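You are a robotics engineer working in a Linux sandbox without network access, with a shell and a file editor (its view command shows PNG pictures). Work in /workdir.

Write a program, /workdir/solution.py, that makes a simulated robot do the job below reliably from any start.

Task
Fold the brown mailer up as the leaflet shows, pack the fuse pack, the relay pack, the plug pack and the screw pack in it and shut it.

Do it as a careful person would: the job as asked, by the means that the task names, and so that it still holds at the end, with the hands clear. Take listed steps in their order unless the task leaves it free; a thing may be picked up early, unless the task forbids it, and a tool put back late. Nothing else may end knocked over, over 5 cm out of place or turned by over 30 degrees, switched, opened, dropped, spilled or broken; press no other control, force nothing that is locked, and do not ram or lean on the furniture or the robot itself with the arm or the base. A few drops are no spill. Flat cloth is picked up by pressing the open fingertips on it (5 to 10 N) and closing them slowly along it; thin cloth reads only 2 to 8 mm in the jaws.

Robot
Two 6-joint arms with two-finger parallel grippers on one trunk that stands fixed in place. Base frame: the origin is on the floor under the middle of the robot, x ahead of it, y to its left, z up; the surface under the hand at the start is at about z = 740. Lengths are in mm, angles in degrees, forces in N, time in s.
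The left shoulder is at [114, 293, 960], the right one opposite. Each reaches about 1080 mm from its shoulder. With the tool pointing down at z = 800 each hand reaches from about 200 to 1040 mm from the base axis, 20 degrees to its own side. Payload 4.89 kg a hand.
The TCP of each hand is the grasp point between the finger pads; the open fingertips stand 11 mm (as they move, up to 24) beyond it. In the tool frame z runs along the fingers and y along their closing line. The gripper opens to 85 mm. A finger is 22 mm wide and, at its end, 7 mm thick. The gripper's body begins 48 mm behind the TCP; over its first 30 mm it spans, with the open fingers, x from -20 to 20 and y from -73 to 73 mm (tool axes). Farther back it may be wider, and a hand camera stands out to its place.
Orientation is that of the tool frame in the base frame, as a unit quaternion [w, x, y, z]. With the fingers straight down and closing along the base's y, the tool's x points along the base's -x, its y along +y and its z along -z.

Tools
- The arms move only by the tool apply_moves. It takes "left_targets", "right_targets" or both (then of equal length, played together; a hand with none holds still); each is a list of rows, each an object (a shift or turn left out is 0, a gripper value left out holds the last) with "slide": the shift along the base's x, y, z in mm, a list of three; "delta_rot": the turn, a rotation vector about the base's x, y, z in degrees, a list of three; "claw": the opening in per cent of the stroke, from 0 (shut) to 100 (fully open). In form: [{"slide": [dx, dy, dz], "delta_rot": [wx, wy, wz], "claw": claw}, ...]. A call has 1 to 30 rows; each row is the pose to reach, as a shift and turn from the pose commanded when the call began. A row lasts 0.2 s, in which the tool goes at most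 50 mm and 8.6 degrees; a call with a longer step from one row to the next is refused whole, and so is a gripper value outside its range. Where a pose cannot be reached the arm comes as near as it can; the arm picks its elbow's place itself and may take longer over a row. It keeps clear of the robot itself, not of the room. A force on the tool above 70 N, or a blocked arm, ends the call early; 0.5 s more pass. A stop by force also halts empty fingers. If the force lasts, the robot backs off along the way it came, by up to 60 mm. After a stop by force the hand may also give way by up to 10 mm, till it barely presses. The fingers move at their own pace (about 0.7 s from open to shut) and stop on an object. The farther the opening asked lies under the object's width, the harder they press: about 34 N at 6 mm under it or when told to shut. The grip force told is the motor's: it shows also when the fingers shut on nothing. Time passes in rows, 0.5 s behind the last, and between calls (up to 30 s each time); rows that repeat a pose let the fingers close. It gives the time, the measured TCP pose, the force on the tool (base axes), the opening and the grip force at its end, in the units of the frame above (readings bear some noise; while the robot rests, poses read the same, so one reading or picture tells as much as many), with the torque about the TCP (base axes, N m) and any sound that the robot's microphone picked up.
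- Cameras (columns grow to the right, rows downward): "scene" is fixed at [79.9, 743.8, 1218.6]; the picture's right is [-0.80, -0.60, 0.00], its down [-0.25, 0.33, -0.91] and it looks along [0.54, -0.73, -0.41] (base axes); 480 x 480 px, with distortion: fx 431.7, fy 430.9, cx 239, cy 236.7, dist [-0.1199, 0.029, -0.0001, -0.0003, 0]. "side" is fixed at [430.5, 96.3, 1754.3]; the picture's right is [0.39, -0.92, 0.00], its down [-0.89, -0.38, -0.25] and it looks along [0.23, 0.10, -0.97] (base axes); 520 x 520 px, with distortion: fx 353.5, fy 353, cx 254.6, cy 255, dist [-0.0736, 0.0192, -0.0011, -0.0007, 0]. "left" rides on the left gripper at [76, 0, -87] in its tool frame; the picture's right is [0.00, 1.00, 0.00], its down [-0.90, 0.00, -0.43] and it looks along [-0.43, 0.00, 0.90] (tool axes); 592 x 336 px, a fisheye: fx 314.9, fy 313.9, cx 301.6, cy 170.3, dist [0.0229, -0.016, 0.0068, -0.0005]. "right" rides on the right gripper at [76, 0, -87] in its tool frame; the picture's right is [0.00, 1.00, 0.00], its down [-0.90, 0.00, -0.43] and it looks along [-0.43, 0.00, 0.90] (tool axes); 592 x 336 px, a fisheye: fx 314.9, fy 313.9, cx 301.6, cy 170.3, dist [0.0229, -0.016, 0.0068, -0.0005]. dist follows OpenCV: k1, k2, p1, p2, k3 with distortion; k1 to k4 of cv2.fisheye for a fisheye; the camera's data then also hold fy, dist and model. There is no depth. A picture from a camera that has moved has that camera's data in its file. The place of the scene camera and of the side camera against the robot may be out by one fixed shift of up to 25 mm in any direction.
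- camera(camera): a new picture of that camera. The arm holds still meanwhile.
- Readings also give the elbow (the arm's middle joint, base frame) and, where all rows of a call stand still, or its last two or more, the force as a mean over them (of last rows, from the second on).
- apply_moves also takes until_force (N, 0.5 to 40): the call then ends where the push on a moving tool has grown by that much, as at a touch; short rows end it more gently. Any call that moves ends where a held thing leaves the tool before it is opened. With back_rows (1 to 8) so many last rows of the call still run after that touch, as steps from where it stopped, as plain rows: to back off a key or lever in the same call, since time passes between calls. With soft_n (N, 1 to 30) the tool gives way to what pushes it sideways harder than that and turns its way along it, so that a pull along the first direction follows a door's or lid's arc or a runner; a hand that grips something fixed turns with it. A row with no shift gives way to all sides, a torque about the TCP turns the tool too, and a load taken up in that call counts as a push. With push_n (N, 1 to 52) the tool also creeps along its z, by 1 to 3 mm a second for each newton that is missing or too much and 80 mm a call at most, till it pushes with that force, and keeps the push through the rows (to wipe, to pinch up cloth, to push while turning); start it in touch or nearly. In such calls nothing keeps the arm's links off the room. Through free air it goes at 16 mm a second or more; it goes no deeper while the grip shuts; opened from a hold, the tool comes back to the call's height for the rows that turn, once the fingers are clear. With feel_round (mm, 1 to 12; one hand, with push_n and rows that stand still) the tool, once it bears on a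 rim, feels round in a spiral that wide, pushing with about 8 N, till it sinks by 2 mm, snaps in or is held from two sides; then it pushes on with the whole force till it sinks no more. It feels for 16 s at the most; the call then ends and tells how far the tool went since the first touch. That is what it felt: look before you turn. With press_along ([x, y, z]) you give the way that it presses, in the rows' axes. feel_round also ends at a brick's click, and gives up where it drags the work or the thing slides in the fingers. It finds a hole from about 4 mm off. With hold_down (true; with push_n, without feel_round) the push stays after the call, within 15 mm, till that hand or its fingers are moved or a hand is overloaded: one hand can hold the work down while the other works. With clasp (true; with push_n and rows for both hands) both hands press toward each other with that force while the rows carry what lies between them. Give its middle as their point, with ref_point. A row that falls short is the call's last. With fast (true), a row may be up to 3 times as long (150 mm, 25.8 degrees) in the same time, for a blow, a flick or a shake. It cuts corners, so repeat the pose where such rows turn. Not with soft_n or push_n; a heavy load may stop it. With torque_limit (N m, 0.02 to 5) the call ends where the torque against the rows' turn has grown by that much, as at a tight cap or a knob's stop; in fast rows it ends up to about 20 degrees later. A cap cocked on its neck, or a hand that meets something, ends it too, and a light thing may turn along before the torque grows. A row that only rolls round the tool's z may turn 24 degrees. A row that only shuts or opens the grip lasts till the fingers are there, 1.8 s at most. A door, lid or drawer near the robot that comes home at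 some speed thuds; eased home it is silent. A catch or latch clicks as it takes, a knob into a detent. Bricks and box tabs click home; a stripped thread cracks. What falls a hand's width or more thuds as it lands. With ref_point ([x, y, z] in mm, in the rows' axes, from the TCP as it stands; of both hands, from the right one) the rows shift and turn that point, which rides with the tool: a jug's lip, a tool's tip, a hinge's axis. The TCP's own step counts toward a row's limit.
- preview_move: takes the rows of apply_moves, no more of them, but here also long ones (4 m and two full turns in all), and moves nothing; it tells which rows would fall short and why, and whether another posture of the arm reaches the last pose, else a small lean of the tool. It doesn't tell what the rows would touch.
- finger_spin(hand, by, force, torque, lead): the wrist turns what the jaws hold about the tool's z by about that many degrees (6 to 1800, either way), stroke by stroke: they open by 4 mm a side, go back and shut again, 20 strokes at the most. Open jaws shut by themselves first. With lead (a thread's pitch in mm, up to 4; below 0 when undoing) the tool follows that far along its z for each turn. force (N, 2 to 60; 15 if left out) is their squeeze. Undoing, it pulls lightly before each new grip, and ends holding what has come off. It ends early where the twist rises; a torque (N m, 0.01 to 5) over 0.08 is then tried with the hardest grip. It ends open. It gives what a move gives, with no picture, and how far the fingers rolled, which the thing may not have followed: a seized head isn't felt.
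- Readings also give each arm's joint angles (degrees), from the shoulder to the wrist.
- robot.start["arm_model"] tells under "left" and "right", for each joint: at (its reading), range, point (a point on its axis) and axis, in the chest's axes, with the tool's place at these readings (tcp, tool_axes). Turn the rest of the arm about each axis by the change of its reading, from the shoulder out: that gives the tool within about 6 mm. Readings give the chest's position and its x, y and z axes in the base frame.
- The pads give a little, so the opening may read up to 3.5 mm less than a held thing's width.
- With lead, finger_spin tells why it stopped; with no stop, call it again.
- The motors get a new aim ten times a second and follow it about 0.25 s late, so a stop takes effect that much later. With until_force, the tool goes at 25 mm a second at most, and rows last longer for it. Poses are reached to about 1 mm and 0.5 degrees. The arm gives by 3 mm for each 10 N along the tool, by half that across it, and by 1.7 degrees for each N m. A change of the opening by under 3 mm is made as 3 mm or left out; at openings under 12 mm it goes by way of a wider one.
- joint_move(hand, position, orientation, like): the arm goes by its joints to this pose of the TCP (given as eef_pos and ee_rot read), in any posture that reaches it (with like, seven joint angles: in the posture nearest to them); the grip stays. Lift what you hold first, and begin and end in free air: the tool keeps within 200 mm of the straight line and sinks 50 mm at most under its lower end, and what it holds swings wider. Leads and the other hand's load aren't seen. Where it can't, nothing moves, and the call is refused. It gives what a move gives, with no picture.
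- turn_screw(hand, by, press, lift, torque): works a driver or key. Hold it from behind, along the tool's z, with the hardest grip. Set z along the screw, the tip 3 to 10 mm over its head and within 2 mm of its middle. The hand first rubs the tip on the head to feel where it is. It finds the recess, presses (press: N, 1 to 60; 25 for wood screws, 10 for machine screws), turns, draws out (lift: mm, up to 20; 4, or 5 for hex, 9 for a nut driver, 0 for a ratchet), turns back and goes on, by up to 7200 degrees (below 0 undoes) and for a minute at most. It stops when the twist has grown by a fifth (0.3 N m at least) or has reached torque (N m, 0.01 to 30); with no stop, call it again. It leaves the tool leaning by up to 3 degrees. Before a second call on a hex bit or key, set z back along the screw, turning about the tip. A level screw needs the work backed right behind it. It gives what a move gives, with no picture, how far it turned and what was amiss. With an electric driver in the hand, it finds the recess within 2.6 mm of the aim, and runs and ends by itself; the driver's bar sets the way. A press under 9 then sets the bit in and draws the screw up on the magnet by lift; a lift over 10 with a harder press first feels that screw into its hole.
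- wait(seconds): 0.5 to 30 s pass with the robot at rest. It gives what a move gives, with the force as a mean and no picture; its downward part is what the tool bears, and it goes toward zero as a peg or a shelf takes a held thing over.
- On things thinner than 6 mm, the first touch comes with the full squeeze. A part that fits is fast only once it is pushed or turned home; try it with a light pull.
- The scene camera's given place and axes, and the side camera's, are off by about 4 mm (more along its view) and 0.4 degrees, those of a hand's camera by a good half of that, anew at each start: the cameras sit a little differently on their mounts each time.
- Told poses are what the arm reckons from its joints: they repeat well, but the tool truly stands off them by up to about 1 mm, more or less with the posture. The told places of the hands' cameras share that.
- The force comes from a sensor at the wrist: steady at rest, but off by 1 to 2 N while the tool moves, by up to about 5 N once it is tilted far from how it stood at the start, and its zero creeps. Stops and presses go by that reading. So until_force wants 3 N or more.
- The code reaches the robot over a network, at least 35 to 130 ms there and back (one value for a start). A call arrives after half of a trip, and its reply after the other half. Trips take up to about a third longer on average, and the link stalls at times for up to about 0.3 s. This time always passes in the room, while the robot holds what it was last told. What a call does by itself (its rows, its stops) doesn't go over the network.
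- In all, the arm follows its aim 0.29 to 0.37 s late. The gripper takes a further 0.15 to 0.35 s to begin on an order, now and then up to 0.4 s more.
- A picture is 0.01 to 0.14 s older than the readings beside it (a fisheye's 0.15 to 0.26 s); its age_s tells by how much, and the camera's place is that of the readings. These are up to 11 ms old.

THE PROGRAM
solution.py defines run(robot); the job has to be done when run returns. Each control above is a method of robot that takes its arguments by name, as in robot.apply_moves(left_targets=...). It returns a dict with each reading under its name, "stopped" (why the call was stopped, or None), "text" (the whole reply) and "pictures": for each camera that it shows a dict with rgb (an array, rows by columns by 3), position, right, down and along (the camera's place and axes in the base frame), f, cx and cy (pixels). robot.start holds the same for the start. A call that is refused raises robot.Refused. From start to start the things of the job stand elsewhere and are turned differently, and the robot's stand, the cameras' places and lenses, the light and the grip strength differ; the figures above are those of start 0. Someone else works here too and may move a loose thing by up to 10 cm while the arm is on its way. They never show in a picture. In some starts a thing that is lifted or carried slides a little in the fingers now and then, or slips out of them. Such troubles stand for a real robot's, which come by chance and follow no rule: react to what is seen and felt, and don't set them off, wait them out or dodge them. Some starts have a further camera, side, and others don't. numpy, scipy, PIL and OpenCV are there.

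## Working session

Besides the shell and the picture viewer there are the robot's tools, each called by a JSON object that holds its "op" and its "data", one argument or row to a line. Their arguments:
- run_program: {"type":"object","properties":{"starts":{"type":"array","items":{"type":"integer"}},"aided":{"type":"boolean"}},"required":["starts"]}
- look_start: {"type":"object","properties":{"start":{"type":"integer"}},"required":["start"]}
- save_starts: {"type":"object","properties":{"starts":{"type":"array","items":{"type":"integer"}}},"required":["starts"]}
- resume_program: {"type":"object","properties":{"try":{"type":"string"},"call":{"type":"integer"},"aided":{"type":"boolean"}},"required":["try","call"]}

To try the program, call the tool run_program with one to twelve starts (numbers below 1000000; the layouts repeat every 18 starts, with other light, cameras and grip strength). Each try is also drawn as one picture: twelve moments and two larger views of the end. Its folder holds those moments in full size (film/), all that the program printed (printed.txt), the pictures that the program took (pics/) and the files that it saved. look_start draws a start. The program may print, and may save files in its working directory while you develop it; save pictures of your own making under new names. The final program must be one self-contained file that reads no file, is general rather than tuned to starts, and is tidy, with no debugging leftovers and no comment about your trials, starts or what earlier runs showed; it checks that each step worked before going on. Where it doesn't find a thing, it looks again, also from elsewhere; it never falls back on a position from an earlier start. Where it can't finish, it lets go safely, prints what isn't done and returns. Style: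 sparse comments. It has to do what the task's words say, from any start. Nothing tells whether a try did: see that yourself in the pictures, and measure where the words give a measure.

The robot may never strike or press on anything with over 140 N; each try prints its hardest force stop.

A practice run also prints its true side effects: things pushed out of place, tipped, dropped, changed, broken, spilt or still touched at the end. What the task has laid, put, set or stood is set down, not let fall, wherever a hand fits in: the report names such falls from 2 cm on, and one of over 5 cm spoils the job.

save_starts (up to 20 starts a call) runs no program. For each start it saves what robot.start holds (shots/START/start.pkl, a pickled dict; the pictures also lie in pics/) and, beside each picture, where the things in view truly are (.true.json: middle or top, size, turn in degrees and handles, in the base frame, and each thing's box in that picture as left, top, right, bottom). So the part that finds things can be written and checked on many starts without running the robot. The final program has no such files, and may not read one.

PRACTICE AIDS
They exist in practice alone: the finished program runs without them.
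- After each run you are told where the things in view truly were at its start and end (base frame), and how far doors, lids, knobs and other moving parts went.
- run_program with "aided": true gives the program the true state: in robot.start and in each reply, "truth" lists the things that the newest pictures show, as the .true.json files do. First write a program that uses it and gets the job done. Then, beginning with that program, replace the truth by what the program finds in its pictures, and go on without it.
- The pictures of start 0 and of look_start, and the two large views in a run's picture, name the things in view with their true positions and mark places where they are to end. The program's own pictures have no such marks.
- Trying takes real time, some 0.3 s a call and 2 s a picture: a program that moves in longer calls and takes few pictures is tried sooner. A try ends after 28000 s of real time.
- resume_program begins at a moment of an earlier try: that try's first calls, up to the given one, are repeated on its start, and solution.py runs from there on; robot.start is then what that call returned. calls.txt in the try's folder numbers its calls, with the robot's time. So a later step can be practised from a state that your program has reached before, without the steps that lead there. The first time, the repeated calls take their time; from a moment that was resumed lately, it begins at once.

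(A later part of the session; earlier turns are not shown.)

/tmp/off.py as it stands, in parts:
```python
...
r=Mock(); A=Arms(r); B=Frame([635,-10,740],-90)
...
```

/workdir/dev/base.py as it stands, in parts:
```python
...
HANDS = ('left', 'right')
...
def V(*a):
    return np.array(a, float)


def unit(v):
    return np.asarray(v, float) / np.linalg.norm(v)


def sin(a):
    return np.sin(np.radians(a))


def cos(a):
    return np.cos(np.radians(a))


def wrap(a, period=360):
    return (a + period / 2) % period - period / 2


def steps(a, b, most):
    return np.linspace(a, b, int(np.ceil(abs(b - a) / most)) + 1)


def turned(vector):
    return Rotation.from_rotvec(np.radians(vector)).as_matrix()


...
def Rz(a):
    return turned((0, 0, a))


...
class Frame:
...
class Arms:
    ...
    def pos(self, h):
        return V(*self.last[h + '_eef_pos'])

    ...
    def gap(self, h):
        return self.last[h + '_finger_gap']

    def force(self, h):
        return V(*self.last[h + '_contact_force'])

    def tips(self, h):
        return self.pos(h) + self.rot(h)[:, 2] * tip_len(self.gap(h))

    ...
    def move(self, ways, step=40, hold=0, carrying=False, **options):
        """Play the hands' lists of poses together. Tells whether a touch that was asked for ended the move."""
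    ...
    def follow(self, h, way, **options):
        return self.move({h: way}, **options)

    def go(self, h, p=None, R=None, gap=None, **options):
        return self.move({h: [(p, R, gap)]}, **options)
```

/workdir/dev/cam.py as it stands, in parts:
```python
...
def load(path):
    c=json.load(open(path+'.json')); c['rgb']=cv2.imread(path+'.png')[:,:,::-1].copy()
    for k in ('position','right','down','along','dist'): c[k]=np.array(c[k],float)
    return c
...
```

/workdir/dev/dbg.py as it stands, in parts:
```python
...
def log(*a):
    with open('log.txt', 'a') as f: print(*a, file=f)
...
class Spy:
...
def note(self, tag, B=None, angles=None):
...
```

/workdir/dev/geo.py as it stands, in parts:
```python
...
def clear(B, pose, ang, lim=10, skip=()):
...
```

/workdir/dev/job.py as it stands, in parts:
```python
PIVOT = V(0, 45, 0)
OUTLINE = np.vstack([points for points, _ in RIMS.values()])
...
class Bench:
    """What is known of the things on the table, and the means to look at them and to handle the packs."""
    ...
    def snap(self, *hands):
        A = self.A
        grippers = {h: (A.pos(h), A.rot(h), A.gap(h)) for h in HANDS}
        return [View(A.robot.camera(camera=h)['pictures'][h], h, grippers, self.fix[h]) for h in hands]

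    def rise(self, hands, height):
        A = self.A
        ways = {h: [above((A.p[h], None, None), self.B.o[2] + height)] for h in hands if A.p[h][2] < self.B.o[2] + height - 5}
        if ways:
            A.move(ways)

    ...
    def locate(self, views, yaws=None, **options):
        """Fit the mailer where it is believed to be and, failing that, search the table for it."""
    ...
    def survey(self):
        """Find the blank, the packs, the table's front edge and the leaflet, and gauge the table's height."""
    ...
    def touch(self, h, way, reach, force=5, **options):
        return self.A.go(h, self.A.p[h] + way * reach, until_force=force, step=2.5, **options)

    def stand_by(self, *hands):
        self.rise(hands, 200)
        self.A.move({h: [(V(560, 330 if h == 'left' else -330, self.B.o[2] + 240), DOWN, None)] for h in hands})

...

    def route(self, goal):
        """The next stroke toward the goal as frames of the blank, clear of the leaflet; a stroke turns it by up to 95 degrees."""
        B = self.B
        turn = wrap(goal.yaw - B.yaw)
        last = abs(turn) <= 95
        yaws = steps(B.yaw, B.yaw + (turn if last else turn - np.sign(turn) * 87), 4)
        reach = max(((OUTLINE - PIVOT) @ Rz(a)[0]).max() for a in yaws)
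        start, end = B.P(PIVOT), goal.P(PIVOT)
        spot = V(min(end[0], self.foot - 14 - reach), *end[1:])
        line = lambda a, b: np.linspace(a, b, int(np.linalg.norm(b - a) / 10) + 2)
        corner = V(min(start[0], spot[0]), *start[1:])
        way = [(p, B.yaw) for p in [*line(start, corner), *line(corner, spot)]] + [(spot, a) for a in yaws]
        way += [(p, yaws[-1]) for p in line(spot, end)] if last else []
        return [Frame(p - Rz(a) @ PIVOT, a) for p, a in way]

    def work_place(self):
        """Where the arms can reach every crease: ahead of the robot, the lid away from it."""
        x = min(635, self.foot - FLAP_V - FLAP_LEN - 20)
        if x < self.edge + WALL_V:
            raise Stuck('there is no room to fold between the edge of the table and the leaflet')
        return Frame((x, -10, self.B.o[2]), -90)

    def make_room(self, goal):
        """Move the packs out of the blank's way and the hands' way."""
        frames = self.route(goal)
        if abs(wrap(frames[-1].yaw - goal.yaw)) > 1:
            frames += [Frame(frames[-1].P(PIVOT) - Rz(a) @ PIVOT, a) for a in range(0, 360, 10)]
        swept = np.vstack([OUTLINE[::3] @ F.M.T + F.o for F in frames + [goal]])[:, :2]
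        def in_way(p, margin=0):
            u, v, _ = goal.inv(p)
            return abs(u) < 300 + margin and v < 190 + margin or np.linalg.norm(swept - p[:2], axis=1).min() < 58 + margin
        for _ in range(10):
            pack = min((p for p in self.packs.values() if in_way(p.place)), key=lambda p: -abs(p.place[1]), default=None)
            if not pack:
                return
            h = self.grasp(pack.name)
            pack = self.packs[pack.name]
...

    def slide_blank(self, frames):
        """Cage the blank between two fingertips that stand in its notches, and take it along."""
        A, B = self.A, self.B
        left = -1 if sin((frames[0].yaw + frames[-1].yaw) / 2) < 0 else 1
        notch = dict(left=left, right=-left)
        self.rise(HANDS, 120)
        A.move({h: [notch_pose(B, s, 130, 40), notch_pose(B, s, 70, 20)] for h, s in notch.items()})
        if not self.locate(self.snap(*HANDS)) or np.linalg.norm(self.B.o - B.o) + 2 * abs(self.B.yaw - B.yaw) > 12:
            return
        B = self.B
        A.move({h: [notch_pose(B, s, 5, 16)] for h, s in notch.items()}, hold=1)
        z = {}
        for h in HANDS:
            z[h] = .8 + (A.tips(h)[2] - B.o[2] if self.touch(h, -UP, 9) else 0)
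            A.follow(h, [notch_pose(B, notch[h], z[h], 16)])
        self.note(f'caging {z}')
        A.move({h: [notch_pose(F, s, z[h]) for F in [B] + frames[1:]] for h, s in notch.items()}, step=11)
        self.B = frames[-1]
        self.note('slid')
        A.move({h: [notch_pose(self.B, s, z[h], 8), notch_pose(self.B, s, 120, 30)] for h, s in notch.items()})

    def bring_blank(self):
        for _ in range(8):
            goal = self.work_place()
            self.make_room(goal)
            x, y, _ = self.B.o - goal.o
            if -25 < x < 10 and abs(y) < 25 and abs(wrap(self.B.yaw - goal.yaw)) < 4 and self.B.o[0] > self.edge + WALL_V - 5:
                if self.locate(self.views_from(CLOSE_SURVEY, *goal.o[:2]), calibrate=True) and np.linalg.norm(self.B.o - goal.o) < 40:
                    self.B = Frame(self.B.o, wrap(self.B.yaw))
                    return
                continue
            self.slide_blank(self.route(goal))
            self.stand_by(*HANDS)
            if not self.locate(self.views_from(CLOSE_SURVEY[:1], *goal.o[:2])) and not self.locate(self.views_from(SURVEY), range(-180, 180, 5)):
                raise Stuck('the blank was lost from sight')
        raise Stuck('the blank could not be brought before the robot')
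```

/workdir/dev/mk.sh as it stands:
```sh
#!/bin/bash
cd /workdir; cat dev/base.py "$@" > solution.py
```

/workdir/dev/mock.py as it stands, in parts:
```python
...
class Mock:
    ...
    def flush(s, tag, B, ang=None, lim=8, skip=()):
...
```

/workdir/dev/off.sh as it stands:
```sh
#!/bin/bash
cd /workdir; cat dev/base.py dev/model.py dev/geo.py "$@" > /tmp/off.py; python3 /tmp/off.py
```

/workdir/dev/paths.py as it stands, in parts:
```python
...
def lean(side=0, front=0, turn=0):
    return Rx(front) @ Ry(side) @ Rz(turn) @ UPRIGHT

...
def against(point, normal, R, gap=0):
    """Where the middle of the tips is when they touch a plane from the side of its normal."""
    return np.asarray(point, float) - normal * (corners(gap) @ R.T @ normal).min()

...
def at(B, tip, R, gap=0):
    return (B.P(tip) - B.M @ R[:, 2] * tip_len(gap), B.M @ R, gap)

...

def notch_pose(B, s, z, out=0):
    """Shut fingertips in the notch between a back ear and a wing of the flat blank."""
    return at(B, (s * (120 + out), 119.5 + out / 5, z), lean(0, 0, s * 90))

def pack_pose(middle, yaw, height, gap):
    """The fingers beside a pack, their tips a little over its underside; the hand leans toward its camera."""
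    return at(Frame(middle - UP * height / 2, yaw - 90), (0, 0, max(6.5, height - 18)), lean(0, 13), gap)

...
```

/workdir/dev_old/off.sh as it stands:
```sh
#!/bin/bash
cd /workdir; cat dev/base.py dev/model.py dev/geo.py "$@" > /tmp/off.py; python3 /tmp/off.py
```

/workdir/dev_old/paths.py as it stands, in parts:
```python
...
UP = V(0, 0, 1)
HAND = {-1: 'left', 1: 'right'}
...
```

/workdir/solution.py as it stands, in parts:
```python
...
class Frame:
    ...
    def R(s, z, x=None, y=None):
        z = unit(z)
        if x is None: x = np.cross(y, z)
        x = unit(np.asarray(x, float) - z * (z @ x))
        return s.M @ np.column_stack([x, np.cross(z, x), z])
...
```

View /tmp/a.png

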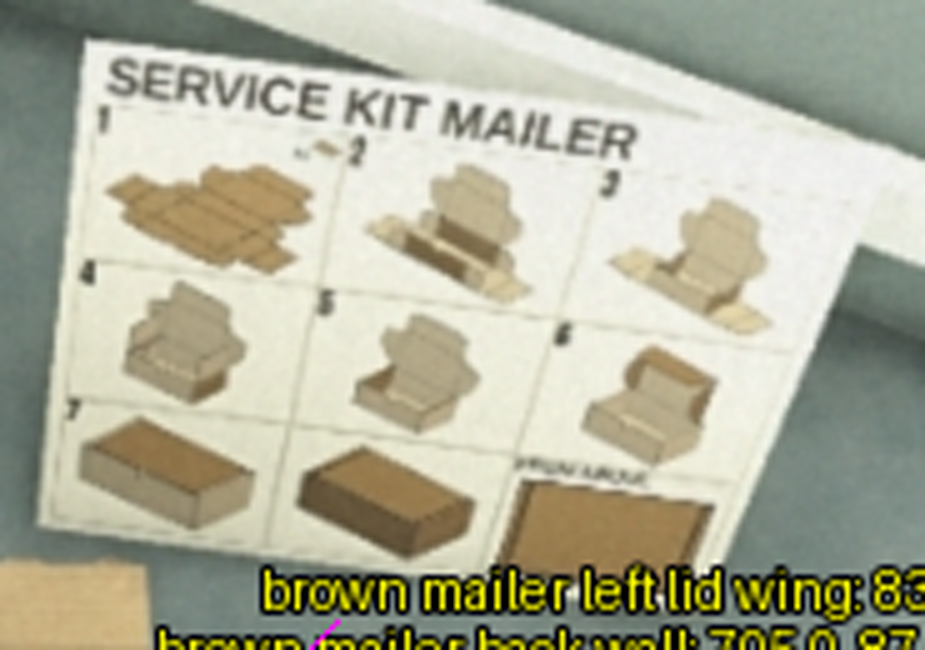

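```bash
cd /workdir; for r in 002_start0 003_start3 004_start3; do echo == $r; ls runs/$r; tail -32 runs/$r/solution.py | cut -c1-200; cat runs/$r/printed.txt | cut -c1-200 | head -30;  done
```

```text
== 002_start0
calls.txt
film
film.png
pics
printed.txt
solution.py
            for a, b in poses[k:k + 30]:
                row = dict(slide=list(map(float, a - s.p[h])), delta_rot=list(map(float, rv(b @ s.R[h].T))))
                if claw is not None: row['claw'] = claw
                rows.append(row)
            s.last = s.r.apply_moves(**{h + '_targets': rows}, **kw)
            if s.last['stopped']:
                s.p[h] = np.array(s.last[h + '_eef_pos'], float); s.R[h] = q2m(s.last[h + '_ee_rot'])
                break
            s.p[h], s.R[h] = a, b
        return s.last

def run(robot):
    A = Arms(robot)
    print([m for m in dir(robot) if not m.startswith('_')])
    r = A.go('right', [760, 20, 1000], Rz(8) @ Ry(-25) @ DOWN)
    print(r['text']); print(r.keys(), r['pictures'].keys())
    r = robot.camera(camera='right'); print(r['text'])
    A.go('right', [830, 30, 950], Rz(8) @ Ry(-25) @ DOWN)
    robot.camera(camera='right')
    for y in (130, -50):
        A.go('right', [870, y, 930], Rz(8) @ Ry(-25) @ DOWN)
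        robot.camera(camera='right')
    A.go('right', [673, 165, 950], Rz(22) @ Ry(15) @ DOWN)
    robot.camera(camera='right')
    A.go('right', [673, 165, 850], Rz(22) @ Ry(15) @ DOWN)
    robot.camera(camera='right')
    A.go('right', [600, 130, 800], Rz(22) @ Ry(15) @ DOWN)
    robot.camera(camera='right')
    A.go('right', [740, 0, 850], Rz(22) @ Ry(15) @ DOWN)
    r=robot.camera(camera='right')
    print(r.get('truth'))
    A.go('right', [740, 0, 950], DOWN)
['Refused', 'start']
t: 1.7
left_eef_pos: [543.7, 481.4, 986.5]
left_ee_rot: [0.0, 0.0, 1.0, 0.0]
left_contact_force: [-0.4, 0.5, -0.3]
left_torque: [-0.05, -0.06, -0.01]
left_finger_gap: 85.2
left_gripper_force: 0.1
left_joint angles: [-23.2, 1.2, 0.0, 112.2, 113.5, 90.0, -23.3]
left_elbow: [71.0, 417.0, 1385.0]
right_eef_pos: [759.5, 19.8, 999.6]
right_ee_rot: [0.213, -0.069, 0.974, 0.015]
right_contact_force: [-2.9, 0.3, -0.9]
right_torque: [-0.03, -0.46, -0.04]
right_finger_gap: 85.2
right_gripper_force: 0.0
right_joint angles: [24.9, 37.3, 0.0, 70.3, 131.3, 96.9, 15.3]
right_elbow: [291.1, -305.0, 1298.2]
right joints allow a turn about the tool's z of: [160.0, -190.0]
chest position: [-0.2, 0.2, 959.9]
chest axes: [[1.0, 0.0001, 0.0], [-0.0001, 1.0, 0.0], [0.0, 0.0, 1.0]]
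dict_keys(['stopped', 'text', 't', 'left_eef_pos', 'left_ee_rot', 'left_contact_force', 'left_torque', 'left_finger_gap', 'left_gripper_force', 'left_joint angles', 'left_elbow', 'right_eef_pos', 'rig
taken
[{'name': 'brown mailer', 'centre': [673.0, 165.0, 741.0], 'size': [186.0, 108.0, 3.0], 'yaw': -158.0, 'tilt': 0, 'foot_top_z': [740.0, 743.0]}, {'name': 'fuse pack', 'centre': [730.0, 402.0, 748.0], 
== 003_start3
calls.txt
film
film.png
pics
printed.txt
solution.py
    if m: s += f" | box {B.inv(m['centre'])} {m['yaw'] - B.yaw:.0f} t{m['tilt']}"
    for h in HANDS:
        tip = A.pos(h) + q2m(A.last[h + '_ee_rot'])[:, 2] * tip_len(min(A.gap(h), 85.2))
        s += f" | {h[0]} {B.inv(tip)} F{B.M.T @ A.force(h)} g{A.gap(h):.0f}"
    extra = [l for l in A.last['text'].split('\n') if not l.startswith(('left', 'right', 'chest', 't:'))]
    print(tag, s, A.last['stopped'] or '', *extra)
def run(robot):
    A = Arms(robot); B = true_frame(A)
    RL = B.R([sin(45), 0, -cos(45)], y=[0, 1, 0] if 0 else [0, -1, 0])
    print(RL)
    RR = B.R([0, 0, -1], x=[0, -1, 0])
    A.move(left=[B.pose((-50, 20, 100), RL)], right=[B.pose((40, -125, 100), RR)])
    rep(A, B, 'above')
    A.move(left=[B.pose((-50, 20, 20), RL)], right=[B.pose((40, -128, 10), RR)])
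    rep(A, B, 'low')
    A.move(left=[B.pose((-50, 20, 0), RL)], until_force=5, step=3)
    rep(A, B, 'ltouch')
    A.go('left', push_n=20, hold_down=True, hold=4, press_along=[0, 0, -1])
    rep(A, B, 'lhold')
    A.move(right=[B.pose((40, -128, -6), RR)], until_force=3, step=2)
    rep(A, B, 'rtouch')
    A.go('right', A.p['right'] + V(0, 0, 1), hold=2)
    rep(A, B, 'rup')
    A.go('right', A.p['right'] + B.M @ V(0, 8, 0), until_force=5, step=1)
    rep(A, B, 'edge')
    p0 = A.p['right'].copy()
    for a in (3, 6, 10, 15, 20, 30):
        A.go('right', p0 + B.M @ V(0, 59 * (1 - cos(a)), 59 * sin(a)), step=2, hold=1)
        rep(A, B, f'arc{a}', 'side' if a in (3, 30) else None)
    robot.camera(camera='right')
    A.go('right', A.p['right'] + B.M @ V(0, -20, 0), step=5, hold=1)
    rep(A, B, 'rel', 'side')
[[-0.  -1.  -0. ]
 [-0.7  0.1 -0.7]
 [ 0.7  0.  -0.7]]
above  | box [0. 0. 1.] 0 t0 | l [-49.9  19.5 100.5] F[ 1.6 -0.8 -0.9] g0 | r [  39.4 -125.1   99.8] F[ 0.  -0.5  0.1] g0 
low  | box [0. 0. 1.] 0 t0 | l [-50.   20.1  20.3] F[ 1.3 -0.8 -1.5] g0 | r [  40.1 -128.6   10. ] F[-0.1 -0.  -0.2] g0 
ltouch  | box [0. 0. 1.] 0 t0 | l [-50.   20.   10.3] F[ 1.5 -0.6  0.2] g0 | r [  40.3 -128.5   10. ] F[-0.1 -0.   0.1] g0 stopped in row 6 (left hand): the force on the tool changed by as much as was
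lhold  | box [0. 0. 1.] 0 t0 | l [-50.   20.1   9.5] F[ 1.8 -5.6 19.6] g0 | r [  40.3 -128.9   10.3] F[ 0.  -0.5  0. ] g0 
rtouch  | box [0. 0. 1.] 0 t0 | l [-50.1  20.1   9.5] F[ 1.9 -5.4 19.8] g0 | r [  39.9 -129.5   -0.6] F[ 0.2 -0.2  0.1] g0 stopped in row 8 (right hand): the force on the tool changed by as much as wa
rup  | box [0. 0. 1.] 0 t0 | l [-50.   20.1   9.5] F[ 1.9 -5.3 19.6] g0 | r [  40.2 -129.     0.1] F[-0.3 -0.7  0.2] g0 
edge  | box [-0.1  1.   1. ] 1 t0 | l [-50.3  20.8   9.6] F[ 1.7 -3.7 19.3] g0 | r [  40.8 -122.2    0.3] F[-0.5  0.2  0.5] g0 stopped in row 8 (right hand): the force on the tool changed by as much a
arc3 F=1 | box [-0.1  1.   1. ] 1 t0 | l [-50.3  20.8   9.7] F[ 1.7 -3.4 19.1] g0 | r [  40.3 -122.2    3.2] F[ 0.6 -2.8 -0.8] g0 
arc6 F=1 | box [-0.1  1.   1. ] 1 t0 | l [-50.4  20.9   9.6] F[ 1.8 -3.5 19.1] g0 | r [  40.2 -122.3    6.8] F[ 0.  -0.6 -0.3] g0 
arc10 F=1 | box [-0.1  1.   1. ] 1 t0 | l [-50.4  20.9   9.6] F[ 1.6 -3.4 18.6] g0 | r [  40.6 -121.2   10.9] F[ 0.  -0.4 -0.2] g0 
arc15 F=1 | box [-0.1  1.   1. ] 1 t0 | l [-50.4  20.9   9.6] F[ 1.7 -3.1 19. ] g0 | r [  40.  -120.1   16.1] F[-0.2  0.3 -0.1] g0 
arc20 F=1 | box [-0.1  1.   1. ] 1 t0 | l [-50.4  20.9   9.6] F[ 1.6 -3.  19.1] g0 | r [  40.3 -118.5   20.2] F[-0.   0.2 -0.5] g0 
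arc30 F=1 | box [-0.1  1.   1. ] 1 t0 | l [-50.4  20.9   9.7] F[ 1.8 -3.3 18.7] g0 | r [  40.3 -114.4   29.7] F[ 0.2 -0.1 -0.3] g0 
rel F=1 | box [-0.1  1.   1. ] 1 t0 | l [-50.4  20.9   9.6] F[ 1.7 -3.  19. ] g0 | r [  39.9 -134.5   29.8] F[ 0.1 -0.5 -0.1] g0 
== 004_start3
calls.txt
film
film.png
log.txt
pics
printed.txt
solution.py
    if m: s += f" | box {B.inv(m['centre'])} {m['yaw'] - B.yaw:.0f} t{m['tilt']}"
    for h in HANDS:
        tip = A.pos(h) + q2m(A.last[h + '_ee_rot'])[:, 2] * tip_len(min(A.gap(h), 85.2))
        s += f" | {h[0]} {B.inv(tip)} F{B.M.T @ A.force(h)} g{A.gap(h):.0f}"
    extra = [l for l in A.last['text'].split('\n') if not l.startswith(('left', 'right', 'chest', 't:'))]
    extra = [e.replace('the commanded pose now lies on the row', '#').split('#')[0].replace('the force on the tool changed by as much as was asked', 'touch') for e in extra]
    log(f"[{A.n} {A.last['t']:.0f}s]", tag, s, *extra)
def log(*a):
    with open('log.txt', 'a') as f: print(*a, file=f)
def run(robot):
    A = Arms(robot); B = true_frame(A)
    RL = B.R([sin(35), 0, -cos(35)], x=[-1, 0, 0])
    RR = B.R([0, 0, -1], y=[0, 1, 0])
    A.move(left=[B.pose((-50, 25, 100), RL, 50)], right=[B.pose((40, -128, 100), RR)])
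    A.move(left=[B.pose((-50, 25, 14), RL, 50)], right=[B.pose((40, -128, 8), RR)])
    rep(A, B, 'low')
    A.move(left=[B.pose((-50, 25, 0), RL, 50)], until_force=5, step=3)
    A.go('left', push_n=30, hold_down=True, hold=4, press_along=[0, 0, -1])
    rep(A, B, 'lhold')
    A.move(right=[B.pose((40, -128, -6), RR)], until_force=3, step=2)
    rep(A, B, 'rtouch')
    A.go('right', A.p['right'] + V(0, 0, .5), hold=2)
    A.go('right', A.p['right'] + B.M @ V(0, 14, 0), until_force=3, step=2)
    rep(A, B, 'edge')
    A.go('right', A.p['right'] + B.M @ V(0, 1.2, 0), hold=2)
    rep(A, B, 'pre')
    p0 = A.p['right'].copy()
    for a in (3, 6, 10, 15, 20, 30):
        A.go('right', p0 + B.M @ V(0, 59 * (1 - cos(a)), 59 * sin(a)), step=2, hold=2)
        rep(A, B, f'arc{a}', 'side' if a in (3, 30) else None)
    A.go('right', A.p['right'] + B.M @ V(0, -20, 0), step=5, hold=1)
    rep(A, B, 'rel', 'side')
```

```bash
cd /workdir; cat > dev/e6.py <<'E'
def run(robot):
    J = Bench(Spy(robot)); A = J.A
    def true():
        m = A.robot.T['brown mailer']; return Frame((*m['centre'][:2], 740), m['yaw'])
    def say(t):
        m = A.robot.T['brown mailer']; log(t, m['centre'], m['yaw'], [(A.force(h), A.last[h+'_torque'], A.tips(h)) for h in hs], A.gap('right'))
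    hs = ['right']
    for (u, v, turn) in ((0, 0, 0), (123, 0, 90), (0, 83, 0)):
        J.B = B = true(); h = 'right'
        A.follow(h, [at(B, (u, v, z), lean(0, 0, turn), 85) for z in (60, 8)], hold=2)
        J.touch(h, -UP, 10); A.go(h, A.p[h] - UP * 3, hold=2); say('pressed')
        A.go(h, A.p[h] + V(20, 0, 0), step=5); say('slid')
        A.go(h, None, Rz(20) @ A.R[h], hold=1); say('turned')
        A.go(h, A.p[h] - V(20, 0, 0), Rz(-20) @ A.R[h], step=5); say('back')
        A.go(h, A.p[h] + UP * 60)
    hs = HANDS
    J.B = B = true()
    A.move({h: [at(B, (s * 110, 20, z), lean(0, 0, 0), 0) for z in (120, 8)] for s, h in HAND.items()}, hold=2)
    P = lambda B, z: {h: [at(B, (s * 110, 20, z), lean(0, 0, 0), 0)] for s, h in HAND.items()}
    A.move(P(B, 0), step=3, hold=2); say('both')
    for a in (10, 20):
        A.move(P(Frame(B.o, B.yaw + a), 0), step=5, hold=2); say(f'turn {a}')
    A.move(P(Frame(B.o + (20, 0, 0), B.yaw + a), 0), step=5); say(f'slid')
    A.move(P(Frame(B.o + (20, 0, 0), B.yaw + a), 50)); say(f'up')
E
dev/mk.sh dev/model.py dev/paths.py dev/see.py dev/job.py dev/dbg.py dev/e6.py
```

```text
(no output)
```

{"op": "run_program", "data": {
  "starts": [3],
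  "aided": true
}}

```text
start 3: the program ran to its end; ended at 51 s after 27 calls; force stops 0; side effects: none; picture: runs/037_start3/film.png
truly, at the start (base frame, mm): brown mailer middle [625.0, -15.0, 741.0], turned -94.0 degrees; fuse pack middle [843.0, 255.0, 748.0], turned -179.0 degrees; brown mailer inside top [629.0, -15.0, 743.0], turned -94.0 degrees; relay pack middle [616.0, 426.0, 748.0], turned -138.0 degrees; plug pack middle [555.0, -277.0, 748.0], turned 125.0 degrees; screw pack middle [650.0, -330.0, 748.0], turned -116.0 degrees; brown mailer right inner wall middle [613.0, -203.0, 741.0], turned to 0.0 degrees (shut 90.0, open 0.0); brown mailer right wall top middle [615.0, -170.0, 741.0], turned to 0.0 degrees (shut 90.0, open 0.0); brown mailer right back ear middle [700.0, -133.0, 741.0], turned to 0.0 degrees (shut 90.0, open 0.0); brown mailer right outer wall middle [617.0, -138.0, 741.0], turned to -0.0 degrees (shut 90.0, open 0.0); brown mailer left inner wall middle [637.0, 173.0, 741.0], turned to 0.0 degrees (shut 90.0, open 0.0); brown mailer right lid wing middle [784.0, -129.0, 741.0], turned to 0.0 degrees (shut 90.0, open 0.0); brown mailer left wall top middle [635.0, 141.0, 741.0], turned to 0.0 degrees (shut 90.0, open 0.0); brown mailer right front ear middle [536.0, -123.0, 741.0], turned to -0.0 degrees (shut 90.0, open 0.0); brown mailer left outer wall middle [633.0, 108.0, 741.0], turned to -0.0 degrees (shut 90.0, open 0.0); brown mailer left front ear middle [550.0, 104.0, 741.0], turned to -0.0 degrees (shut 90.0, open 0.0)
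truly, at the end (base frame, mm): brown mailer middle [663.0, -14.0, 742.0], turned -88.0 degrees; fuse pack middle [843.0, 255.0, 748.0], turned -179.0 degrees; brown mailer inside top [667.0, -13.0, 743.0], turned -88.0 degrees; relay pack middle [616.0, 426.0, 748.0], turned -138.0 degrees; plug pack middle [555.0, -277.0, 748.0], turned 125.0 degrees; screw pack middle [650.0, -330.0, 748.0], turned -116.0 degrees; brown mailer left outer wall middle [659.0, 109.0, 742.0], turned to -0.0 degrees (shut 90.0, open 0.0); brown mailer right outer wall middle [667.0, -136.0, 742.0], turned to -0.0 degrees (shut 90.0, open 0.0); brown mailer left wall top middle [658.0, 142.0, 742.0], turned to 0.1 degrees (shut 90.0, open 0.0); brown mailer right back ear middle [749.0, -125.0, 742.0], turned to 0.1 degrees (shut 90.0, open 0.0); brown mailer right wall top middle [668.0, -169.0, 742.0], turned to 0.4 degrees (shut 90.0, open 0.0); brown mailer left back ear middle [742.0, 103.0, 742.0], turned to 0.3 degrees (shut 90.0, open 0.0); brown mailer left inner wall middle [657.0, 174.0, 742.0], turned to -0.0 degrees (shut 90.0, open 0.0); brown mailer right inner wall middle [669.0, -202.0, 742.0], turned to -0.0 degrees (shut 90.0, open 0.0); brown mailer left front ear middle [577.0, 97.0, 742.0], turned to 0.2 degrees (shut 90.0, open 0.0); brown mailer right front ear middle [584.0, -130.0, 742.0], turned to 0.1 degrees (shut 90.0, open 0.0)
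truly, parts that move: brown mailer right inner wall turns from 90 (shut) to 0 (open) degrees: 0 at the start, 0 to 0 on the way, -0 at the end; brown mailer right wall top turns from 90 (shut) to 0 (open) degrees: 0 at the start, 0 to 0.4 on the way, 0.4 at the end; brown mailer right back ear turns from 90 (shut) to 0 (open) degrees: 0 at the start, 0 to 0.1 on the way, 0.1 at the end; brown mailer right outer wall turns from 90 (shut) to 0 (open) degrees: -0 at the start, -0 to 0.3 on the way, -0 at the end; brown mailer left inner wall turns from 90 (shut) to 0 (open) degrees: 0 at the start, 0 to 0 on the way, -0 at the end; brown mailer right lid wing turns from 90 (shut) to 0 (open) degrees: 0 at the start, 0 to 0.2 on the way, 0.2 at the end; brown mailer left wall top turns from 90 (shut) to 0 (open) degrees: 0 at the start, 0 to 0.1 on the way, 0.1 at the end; brown mailer right front ear turns from 90 (shut) to 0 (open) degrees: -0 at the start, -0 to 0.1 on the way, 0.1 at the end
```

```bash
cd /workdir; dev/L | sed 's/array//g' | cut -c1-230
```

```text
/workdir/runs/037_start3
pressed [625.0, -15.0, 741.0] -94.0 [(([-1.7, -0.8,  6.4]), [-0.04, -0.02, 0.0], ([625.1, -14.6, 742.4]))] 85.1
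slid [639.0, -15.0, 741.0] -94.0 [(([-3.7,  0.1,  8. ]), [-0.08, 0.0, -0.01], ([643.9, -14.3, 742.2]))] 85.7
turned [638.0, -15.0, 741.0] -93.0 [(([0.9, 1.2, 7.7]), [0.09, -0.06, -0.14], ([645.8, -14.1, 742.2]))] 85.7
back [630.0, -15.0, 741.0] -96.0 [(([ 1.8, -0.5,  7.7]), [-0.12, 0.0, 0.21], ([627. , -15.4, 742.2]))] 85.7
pressed [630.0, -15.0, 741.0] -96.0 [(([-1.5, -1. ,  7.1]), [0.04, 0.01, 0.01], ([ 617. , -137.5,  742.3]))] 85.7
slid [643.0, -14.0, 741.0] -95.0 [(([-3.4, -0.1,  7. ]), [0.02, 0.09, 0.01], ([ 636.4, -137.7,  742. ]))] 86.0
turned [631.0, -17.0, 741.0] -89.0 [(([-0.3,  0.3,  6.8]), [-0.02, -0.02, -0.2], ([ 638. , -137.9,  742.2]))] 85.7
back [639.0, -18.0, 741.0] -99.0 [(([0.7, 0.5, 7.3]), [0.0, -0.12, 0.17], ([ 618.2, -136.9,  742.1]))] 86.0
pressed [639.0, -18.0, 742.0] -99.0 [(([-1.5, -0.8,  6.1]), [0.1, -0.04, 0.02], ([721.2, -30.3, 742.3]))] 85.7
slid [655.0, -19.0, 742.0] -99.0 [(([-3.7,  0.2,  7.6]), [-0.05, -0.03, 0.0], ([741.2, -30.8, 742.2]))] 85.7
turned [654.0, -20.0, 742.0] -98.0 [(([-0.8,  0.2,  6.9]), [0.0, -0.1, -0.21], ([742.1, -30.6, 742.3]))] 85.1
back [647.0, -14.0, 742.0] -102.0 [(([ 1.9, -0.2,  7.1]), [0.04, -0.01, 0.14], ([722.6, -30.9, 742.2]))] 85.7
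both [647.0, -14.0, 741.0] -102.0 [(([-1. ,  0.8,  4.9]), [0.04, 0.11, 0.02], ([689.6,  89.7, 742.6])), (([-2.2, -0.1,  7.3]), [-0.12, -0.04, 0.03], ([ 643.6, -126.7,  742.1]))] 0.0
turn 10 [647.0, -13.0, 741.0] -96.0 [(([ 3.1, -1.2,  5.4]), [0.08, 0.06, 0.01], ([672.2,  94.6, 742.4])), (([-4.2, -0.6,  8.4]), [-0.04, -0.07, 0.01], ([ 662.6, -124.9,  742.2]))] 0.0
turn 20 [647.0, -13.0, 741.0] -89.0 [(([ 2.1, -1.3,  5.2]), [0.06, -0.08, -0.02], ([652.7,  97.7, 742.5])), (([-4. , -0.8,  8.7]), [-0.02, -0.03, -0.01], ([ 681.3, -121.3,  742.1]))] 0.0
slid [663.0, -14.0, 741.0] -88.0 [(([-3.9,  0.5,  6.8]), [-0.03, 0.0, 0.0], ([670.7,  97.5, 742.6])), (([-4.2,  0.2,  9. ]), [0.0, -0.03, -0.01], ([ 701.5, -121. ,  742. ]))] 0.0
up [663.0, -14.0, 742.0] -88.0 [(([ 0.2, -0.8, -0.9]), [0.11, 0.02, 0.0], ([671.6,  97.8, 789.9])), (([-0.3,  0.2, -0.2]), [-0.03, -0.04, -0.01], ([ 702.2, -121.1,  789.6]))] 0.0
```

```bash
cd /workdir; python3 - <<'E'
import re
p=open('dev/paths.py').read()
old=p[p.index('def notch_pose'):p.index('def pack_pose')]
new='''NOTCH = V(122.5, 122, 0)

def stretch(h, point):
    """The level way from an arm's first joint to a point."""
    return (point - (60, 420 if h == 'left' else -420, 0)) * (1, 1, 0)

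def notch_pose(B, h, s, z, out=0):
    """Shut fingertips in the notch between a back ear and a wing of the flat blank; far out the hand leans to reach it."""
    tip = (NOTCH + (out, out / 5, z)) * (s, 1, 1)
    way = stretch(h, B.P(tip)) @ B.M
    tilt = np.interp(np.linalg.norm(way), [820, 970], [0, 35])
    R = turned(np.cross(unit(way), UP) * tilt) @ lean(turn=180 * (HAND[s] != h))
    return at(B, against(tip, UP, R), R)

'''
p=p.replace(old,new); open('dev/paths.py','w').write(p)
j=open('dev/job.py').read()
old=j[j.index('    def route('):j.index('    def work_place')]
new='''    def route(self, goal):
        """The next stroke toward the goal, clear of the leaflet: frames of the blank, and each hand's notch.
        The hands change notches where the line between them points at the robot."""
        B = self.B
        turn = wrap(goal.yaw - B.yaw)
        last = abs(turn) <= 95
        yaws = steps(B.yaw, B.yaw + (turn if last else turn - np.sign(turn) * 90), 4)
        notch = dict(zip(HANDS, (-1, 1) if sin(yaws.mean()) < 0 else (1, -1)))
        if abs(sin(B.yaw)) < .4 and max(np.linalg.norm(stretch(h, B.P(NOTCH * (s, 1, 1)))) for h, s in notch.items()) > 950:
            notch, yaws, last = {h: -s for h, s in notch.items()}, yaws[:1], False
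        start, end = B.P(PIVOT), goal.P(PIVOT)
        x = min(end[0], self.foot - 14 - max(((OUTLINE - PIVOT) @ Rz(a)[0]).max() for a in yaws))
        spots = [V(x, end[1] - (NOTCH - PIVOT)[1] * cos(a), end[2]) for a in yaws]
        line = lambda a, b: np.linspace(a, b, int(np.linalg.norm(b - a) / 10) + 2)
        corner = V(min(start[0], x), *start[1:])
        way = [(p, B.yaw) for p in [*line(start, corner), *line(corner, spots[0])]] + list(zip(spots, yaws))
        way += [(p, yaws[-1]) for p in line(spots[-1], end)] if last else []
        return [Frame(p - Rz(a) @ PIVOT, a) for p, a in way], notch

'''
j=j.replace(old,new)
j=j.replace('''        frames = self.route(goal)
        if abs(wrap(frames[-1].yaw - goal.yaw)) > 1:
            frames += [Frame(frames[-1].P(PIVOT) - Rz(a) @ PIVOT, a) for a in range(0, 360, 10)]
        swept = np.vstack([OUTLINE[::3] @ F.M.T + F.o for F in frames + [goal]])[:, :2]
''','''        frames = [self.B]
        for _ in range(3):
            frames += self.route(frames[-1], goal)[0]
        swept = np.vstack([OUTLINE[::3] @ F.M.T + F.o for F in frames])[:, :2]
''')
j=j.replace('''def route(self, goal):''','def route(self, B, goal):').replace('''points at the robot."""
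        B = self.B
''','''points at the robot."""
''')
old=j[j.index('    def slide_blank('):j.index('    def bring_blank')]
new='''    def slide_blank(self, frames, notch):
        """Cage the blank between two fingertips that stand in its notches, and take it along."""
        A, B = self.A, self.B
        self.rise(HANDS, 120)
        A.move({h: [notch_pose(B, h, s, 130, 40), notch_pose(B, h, s, 70, 20)] for h, s in notch.items()})
        if not self.locate(self.snap(*HANDS)) or np.linalg.norm(self.B.o - B.o) + 2 * abs(self.B.yaw - B.yaw) > 12:
            return
        B = self.B
        A.move({h: [notch_pose(B, h, s, 5, 16)] for h, s in notch.items()}, hold=1)
        z = {}
        for h, s in notch.items():
            aim = A.pos(h)[2] - 5
            z[h] = .8 + (A.pos(h)[2] - aim if self.touch(h, -UP, 9) else 0)
            A.follow(h, [notch_pose(B, h, s, z[h], 16)])
        self.note(f'caging {z}')
        A.move({h: [notch_pose(F, h, s, z[h]) for F in [B] + frames[1:]] for h, s in notch.items()}, step=11)
        self.B = frames[-1]
        self.note('slid')
        A.move({h: [notch_pose(self.B, h, s, z[h], 8), notch_pose(self.B, h, s, 120, 30)] for h, s in notch.items()})

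'''
j=j.replace(old,new).replace('self.slide_blank(self.route(goal))','self.slide_blank(*self.route(self.B, goal))')
open('dev/job.py','w').write(j)
E
cat > dev/o4.py <<'E'
import json,glob
FOOT={0:896,2:924,9:868,11:892,12:1012,16:932}
for n in range(18):
    T={}
    for f in glob.glob(f'/workdir/shots/{n}/pics/*.true.json'):
        for t in json.load(open(f))['things']: T[t['name']]=t
    m=T['brown mailer']; r=Mock(n); J=Bench(r); A=J.A; J.B=B=Frame([*m['centre'][:2],740],m['yaw']); J.foot=FOOT.get(n,950); J.edge=400
    goal=J.work_place()
    for k in range(3):
        fr,notch=J.route(B,goal)
        J.stand_by(*HANDS); r.path.clear(); r.qs={}
        A.move({h:[notch_pose(B,h,s,130,40)]+[notch_pose(F,h,s,1) for F in fr] for h,s in notch.items()}); r.flush(f'{n} {B.yaw:.0f}>{fr[-1].yaw:.0f}',B)
        B=fr[-1]
        if abs(wrap(B.yaw+90))<1: break
E
dev/off.sh dev/paths.py dev/see.py dev/job.py dev/mock.py dev/o4.py
```

```text
13s 0 -158>-90: el 55/82<110 q5 117..128/116..139 q6 88..90/90..90 q7 -56..14/5..97 aa 71 gg 119 low 164  
14s 1 -178>-90: el 56/76<120 q5 117..131/115..147 q6 87..90/90..90 q7 -68..14/3..115 aa 35 gg 110 low 163  
14s 2 72>0: el 59/93<112 q5 116..143/116..143 q6 89..90/90..90 q7 -69..-1/1..118 aa 33 gg 114 low 164  
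29s 2 0>-90: el 75/56<110 q5 115..136/117..126 q6 90..90/88..91 q7 6..121/-71..12 aa 36 gg 114 low 164  
6s 3 -94>-90: el 69/76<107 q5 111..125/115..128 q6 90..90/90..90 q7 -3..14/-2..16 aa 159 gg 121 low 164  
8s 4 -97>-90: el 65/66<106 q5 109..126/109..127 q6 90..90/90..90 q7 -4..14/-1..24 aa 159 gg 121 low 164  
8s 5 -102>-90: el 69/76<108 q5 116..131/116..135 q6 90..90/90..90 q7 -4..14/-0..28 aa 159 gg 121 low 164  
12s 6 58>0: el 59/95<111 q5 114..134/116..143 q6 89..90/90..90 q7 -69..-7/4..117 aa 31 gg 113 low 163  
27s 6 0>-90: el 74/56<110 q5 115..136/117..127 q6 90..90/87..91 q7 6..120/-71..12 aa 33 gg 113 low 164  
11s 7 -101>-90: el 55/76<108 q5 116..130/115..132 q6 88..90/90..90 q7 -3..14/-3..24 aa 159 gg 121 low 163  
12s 8 -112>-90: el 56/76<108 q5 117..147/114..135 q6 86..90/90..90 q7 -8..14/-3..36 aa 156 gg 121 low 150  
8s 9 -113>-90: el 77/88<109 q5 115..131/116..136 q6 90..90/90..90 q7 -16..15/2..44 aa 153 gg 121 low 164  
14s 10 -55>-90: el 74/56<110 q5 115..142/116..131 q6 90..90/88..90 q7 -2..52/-22..12 aa 139 gg 120 low 162  
10s 11 -98>-90: el 78/83<111 q5 116..132/116..143 q6 90..90/90..90 q7 -2..15/-3..21 aa 159 gg 121 low 164  
13s 12 108>180: el 84/59<109 q5 116..142/116..139 q6 90..90/89..90 q7 1..119/-70..-3 aa 33 gg 116 low 164  
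28s 12 180>270: el 56/76<111 q5 117..129/115..137 q6 87..91/90..90 q7 -70..14/5..119 aa 31 gg 111 low 163  
10s 13 -99>-90: el 56/57<106 q5 117..134/106..129 q6 88..90/90..90 q7 -4..14/-3..22 aa 159 gg 121 low 161  
8s 14 -69>-90: el 74/65<109 q5 116..135/109..126 q6 90..90/90..90 q7 -0..36/-9..12 aa 156 gg 121 low 164  
8s 15 -95>-90: el 72/76<108 q5 114..127/116..133 q6 90..90/90..90 q7 -2..14/-3..17 aa 159 gg 121 low 164  
12s 16 74>0: el 59/95<111 q5 114..136/116..143 q6 89..90/90..90 q7 -69..2/-0..117 aa 31 gg 110 low 163  
27s 16 0>-90: el 74/56<110 q5 115..136/117..127 q6 90..90/87..91 q7 6..120/-71..12 aa 33 gg 113 low 164  
13s 17 0>0: el 55/54<109 q5 105..128/107..137 q6 89..90/89..90 q7 -88..-10/5..136 aa 31 gg 110 low 163  
28s 17 0>-90: el 74/56<110 q5 115..136/117..127 q6 90..90/87..91 q7 6..120/-71..12 aa 33 gg 113 low 164  
```

```bash
cd /workdir; cat > dev/e7.py <<'E'
def run(robot):
    J = Bench(Spy(robot))
    try:
        J.survey(); J.bring_blank(); J.note('end')
    except Stuck as e:
        log('STUCK', repr(e))
E
cat > dev/L <<'E'
#!/bin/bash
# show logs of the last run call (all of its starts), or of the run named
n=${1:-$(ls /workdir/runs | tail -1 | cut -c1-3)}
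for d in /workdir/runs/$n*; do echo "== $d"; cat $d/log.txt; done
E
dev/mk.sh dev/model.py dev/paths.py dev/see.py dev/job.py dev/dbg.py dev/e7.py
```

```text
(no output)
```

{"op": "run_program", "data": {
  "starts": [2,17],
  "aided": true
}}

```text
start 2: the program ran to its end; ended at 275 s after 180 calls; force stops 0; side effects: none; picture: runs/038_start2/film.png
truly, at the start (base frame, mm): brown mailer middle [701.0, 125.0, 741.0], turned 72.0 degrees; fuse pack middle [581.0, 393.0, 748.0], turned 90.0 degrees; brown mailer inside top [697.0, 126.0, 743.0], turned 72.0 degrees; relay pack middle [884.0, 254.0, 748.0], turned -3.0 degrees; plug pack middle [648.0, -163.0, 748.0], turned 154.0 degrees; screw pack middle [786.0, -308.0, 748.0], turned 68.0 degrees; brown mailer right lid wing middle [574.0, 274.0, 741.0], turned to 0.0 degrees (shut 90.0, open 0.0); brown mailer tuck flap middle [469.0, 199.0, 741.0], turned to -0.0 degrees (shut 90.0, open 0.0); brown mailer right back ear middle [657.0, 258.0, 741.0], turned to 0.0 degrees (shut 90.0, open 0.0); brown mailer left inner wall middle [644.0, -54.0, 741.0], turned to 0.0 degrees (shut 90.0, open 0.0); brown mailer lid middle [543.0, 175.0, 741.0], turned to -0.0 degrees (shut 90.0, open 0.0); brown mailer left wall top middle [654.0, -24.0, 741.0], turned to 0.0 degrees (shut 90.0, open 0.0); brown mailer left outer wall middle [664.0, 8.0, 741.0], turned to -0.0 degrees (shut 90.0, open 0.0); brown mailer back wall middle [621.0, 150.0, 741.0], turned to -0.0 degrees (shut 90.0, open 0.0); brown mailer left front ear middle [745.0, -8.0, 741.0], turned to -0.0 degrees (shut 90.0, open 0.0); brown mailer right wall top middle [748.0, 273.0, 741.0], turned to 0.0 degrees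 (shut 90.0, open 0.0)
truly, at the end (base frame, mm): brown mailer middle [624.0, -26.0, 742.0], turned -82.0 degrees; fuse pack middle [581.0, 393.0, 748.0], turned 90.0 degrees; brown mailer inside top [628.0, -26.0, 743.0], turned -82.0 degrees; relay pack middle [827.0, 411.0, 748.0], turned -1.0 degrees; plug pack middle [645.0, -410.0, 748.0], turned 179.0 degrees; screw pack middle [786.0, -370.0, 748.0], turned 0.0 degrees; brown mailer right wall top middle [647.0, -180.0, 742.0], turned to -0.0 degrees (shut 90.0, open 0.0); brown mailer right inner wall middle [651.0, -212.0, 742.0], turned to -0.0 degrees (shut 90.0, open 0.0); brown mailer right outer wall middle [642.0, -148.0, 742.0], turned to 0.0 degrees (shut 90.0, open 0.0); brown mailer left inner wall middle [597.0, 160.0, 742.0], turned to 0.0 degrees (shut 90.0, open 0.0); brown mailer left back ear middle [689.0, 98.0, 742.0], turned to 0.1 degrees (shut 90.0, open 0.0); brown mailer left wall top middle [602.0, 128.0, 742.0], turned to 0.0 degrees (shut 90.0, open 0.0); brown mailer right back ear middle [722.0, -127.0, 742.0], turned to -0.0 degrees (shut 90.0, open 0.0); brown mailer left outer wall middle [607.0, 96.0, 742.0], turned to -0.0 degrees (shut 90.0, open 0.0); brown mailer right front ear middle [559.0, -150.0, 742.0], turned to 0.1 degrees (shut 90.0, open 0.0); brown mailer left lid wing middle [774.0, 100.0, 742.0], turned to 0.0 degrees (shut 90.0, open 0.0)
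truly, parts that move: brown mailer right lid wing turns from 90 (shut) to 0 (open) degrees: 0 at the start, -0.1 to 0.2 on the way, 0.1 at the end; brown mailer tuck flap turns from 90 (shut) to 0 (open) degrees: -0 at the start, -0 to 0.1 on the way, 0.1 at the end; brown mailer right back ear turns from 90 (shut) to 0 (open) degrees: 0 at the start, 0 to 0.2 on the way, -0 at the end; brown mailer left inner wall turns from 90 (shut) to 0 (open) degrees: 0 at the start, 0 to 0 on the way, 0 at the end; brown mailer lid turns from 90 (shut) to 0 (open) degrees: -0 at the start, -0.1 to 0.2 on the way, -0 at the end; brown mailer left wall top turns from 90 (shut) to 0 (open) degrees: 0 at the start, 0 to 0 on the way, 0 at the end; brown mailer left outer wall turns from 90 (shut) to 0 (open) degrees: -0 at the start, -0 to -0 on the way, -0 at the end; brown mailer back wall turns from 90 (shut) to 0 (open) degrees: -0 at the start, -0 to -0 on the way, -0 at the end

start 17: the program ran to its end; ended at 154 s after 106 calls; force stops 0; side effects: none; picture: runs/038_start17/film.png
truly, at the start (base frame, mm): brown mailer middle [696.0, 132.0, 741.0], turned 0.0 degrees; fuse pack middle [708.0, 526.0, 748.0], turned 122.0 degrees; brown mailer inside top [696.0, 136.0, 743.0], turned 0.0 degrees; relay pack middle [886.0, 366.0, 748.0], turned 163.0 degrees; plug pack middle [673.0, -192.0, 748.0], turned 179.0 degrees; screw pack middle [803.0, -197.0, 748.0], turned 87.0 degrees; brown mailer tuck flap middle [698.0, 375.0, 741.0], turned to -0.0 degrees (shut 90.0, open 0.0); brown mailer lid middle [697.0, 297.0, 741.0], turned to -0.0 degrees (shut 90.0, open 0.0); brown mailer left lid wing middle [594.0, 298.0, 741.0], turned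 to 0.0 degrees (shut 90.0, open 0.0); brown mailer back wall middle [697.0, 215.0, 741.0], turned to -0.0 degrees (shut 90.0, open 0.0); brown mailer left back ear middle [583.0, 215.0, 741.0], turned to 0.0 degrees (shut 90.0, open 0.0); brown mailer right lid wing middle [801.0, 297.0, 741.0], turned to 0.0 degrees (shut 90.0, open 0.0); brown mailer right back ear middle [810.0, 213.0, 741.0], turned to 0.0 degrees (shut 90.0, open 0.0); brown mailer left outer wall middle [573.0, 132.0, 741.0], turned to -0.0 degrees (shut 90.0, open 0.0); brown mailer left wall top middle [541.0, 133.0, 741.0], turned to 0.0 degrees (shut 90.0, open 0.0); brown mailer left inner wall middle [508.0, 133.0, 741.0], turned to 0.0 degrees (shut 90.0, open 0.0)
truly, at the end (base frame, mm): brown mailer middle [631.0, -19.0, 742.0], turned -87.0 degrees; fuse pack middle [708.0, 526.0, 748.0], turned 122.0 degrees; brown mailer inside top [635.0, -19.0, 743.0], turned -87.0 degrees; relay pack middle [886.0, 366.0, 748.0], turned 163.0 degrees; plug pack middle [634.0, -350.0, 748.0], turned -180.0 degrees; screw pack middle [794.0, -370.0, 748.0], turned 0.0 degrees; brown mailer right outer wall middle [637.0, -142.0, 742.0], turned to 0.0 degrees (shut 90.0, open 0.0); brown mailer right wall top middle [639.0, -175.0, 742.0], turned to 0.0 degrees (shut 90.0, open 0.0); brown mailer left wall top middle [622.0, 136.0, 742.0], turned to 0.4 degrees (shut 90.0, open 0.0); brown mailer left back ear middle [706.0, 99.0, 742.0], turned to 0.1 degrees (shut 90.0, open 0.0); brown mailer right back ear middle [719.0, -128.0, 742.0], turned to 0.0 degrees (shut 90.0, open 0.0); brown mailer left outer wall middle [624.0, 104.0, 742.0], turned to 0.0 degrees (shut 90.0, open 0.0); brown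 mailer right inner wall middle [641.0, -207.0, 742.0], turned to 0.0 degrees (shut 90.0, open 0.0); brown mailer left inner wall middle [620.0, 169.0, 742.0], turned to 0.0 degrees (shut 90.0, open 0.0); brown mailer right front ear middle [555.0, -137.0, 742.0], turned to 0.0 degrees (shut 90.0, open 0.0); brown mailer left lid wing middle [791.0, 93.0, 742.0], turned to -0.1 degrees (shut 90.0, open 0.0)
truly, parts that move: brown mailer tuck flap turns from 90 (shut) to 0 (open) degrees: -0 at the start, -0 to -0 on the way, 0 at the end; brown mailer lid turns from 90 (shut) to 0 (open) degrees: -0 at the start, -0 to 0.1 on the way, 0 at the end; brown mailer left lid wing turns from 90 (shut) to 0 (open) degrees: 0 at the start, -0.2 to 0 on the way, -0.1 at the end; brown mailer back wall turns from 90 (shut) to 0 (open) degrees: -0 at the start, -0 to -0 on the way, -0 at the end; brown mailer left back ear turns from 90 (shut) to 0 (open) degrees: 0 at the start, 0 to 0.1 on the way, 0.1 at the end; brown mailer right lid wing turns from 90 (shut) to 0 (open) degrees: 0 at the start, -0.1 to 0.1 on the way, -0 at the end; brown mailer right back ear turns from 90 (shut) to 0 (open) degrees: 0 at the start, 0 to 0.1 on the way, 0 at the end; brown mailer left outer wall turns from 90 (shut) to 0 (open) degrees: -0 at the start, -0 to -0 on the way, 0 at the end
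```

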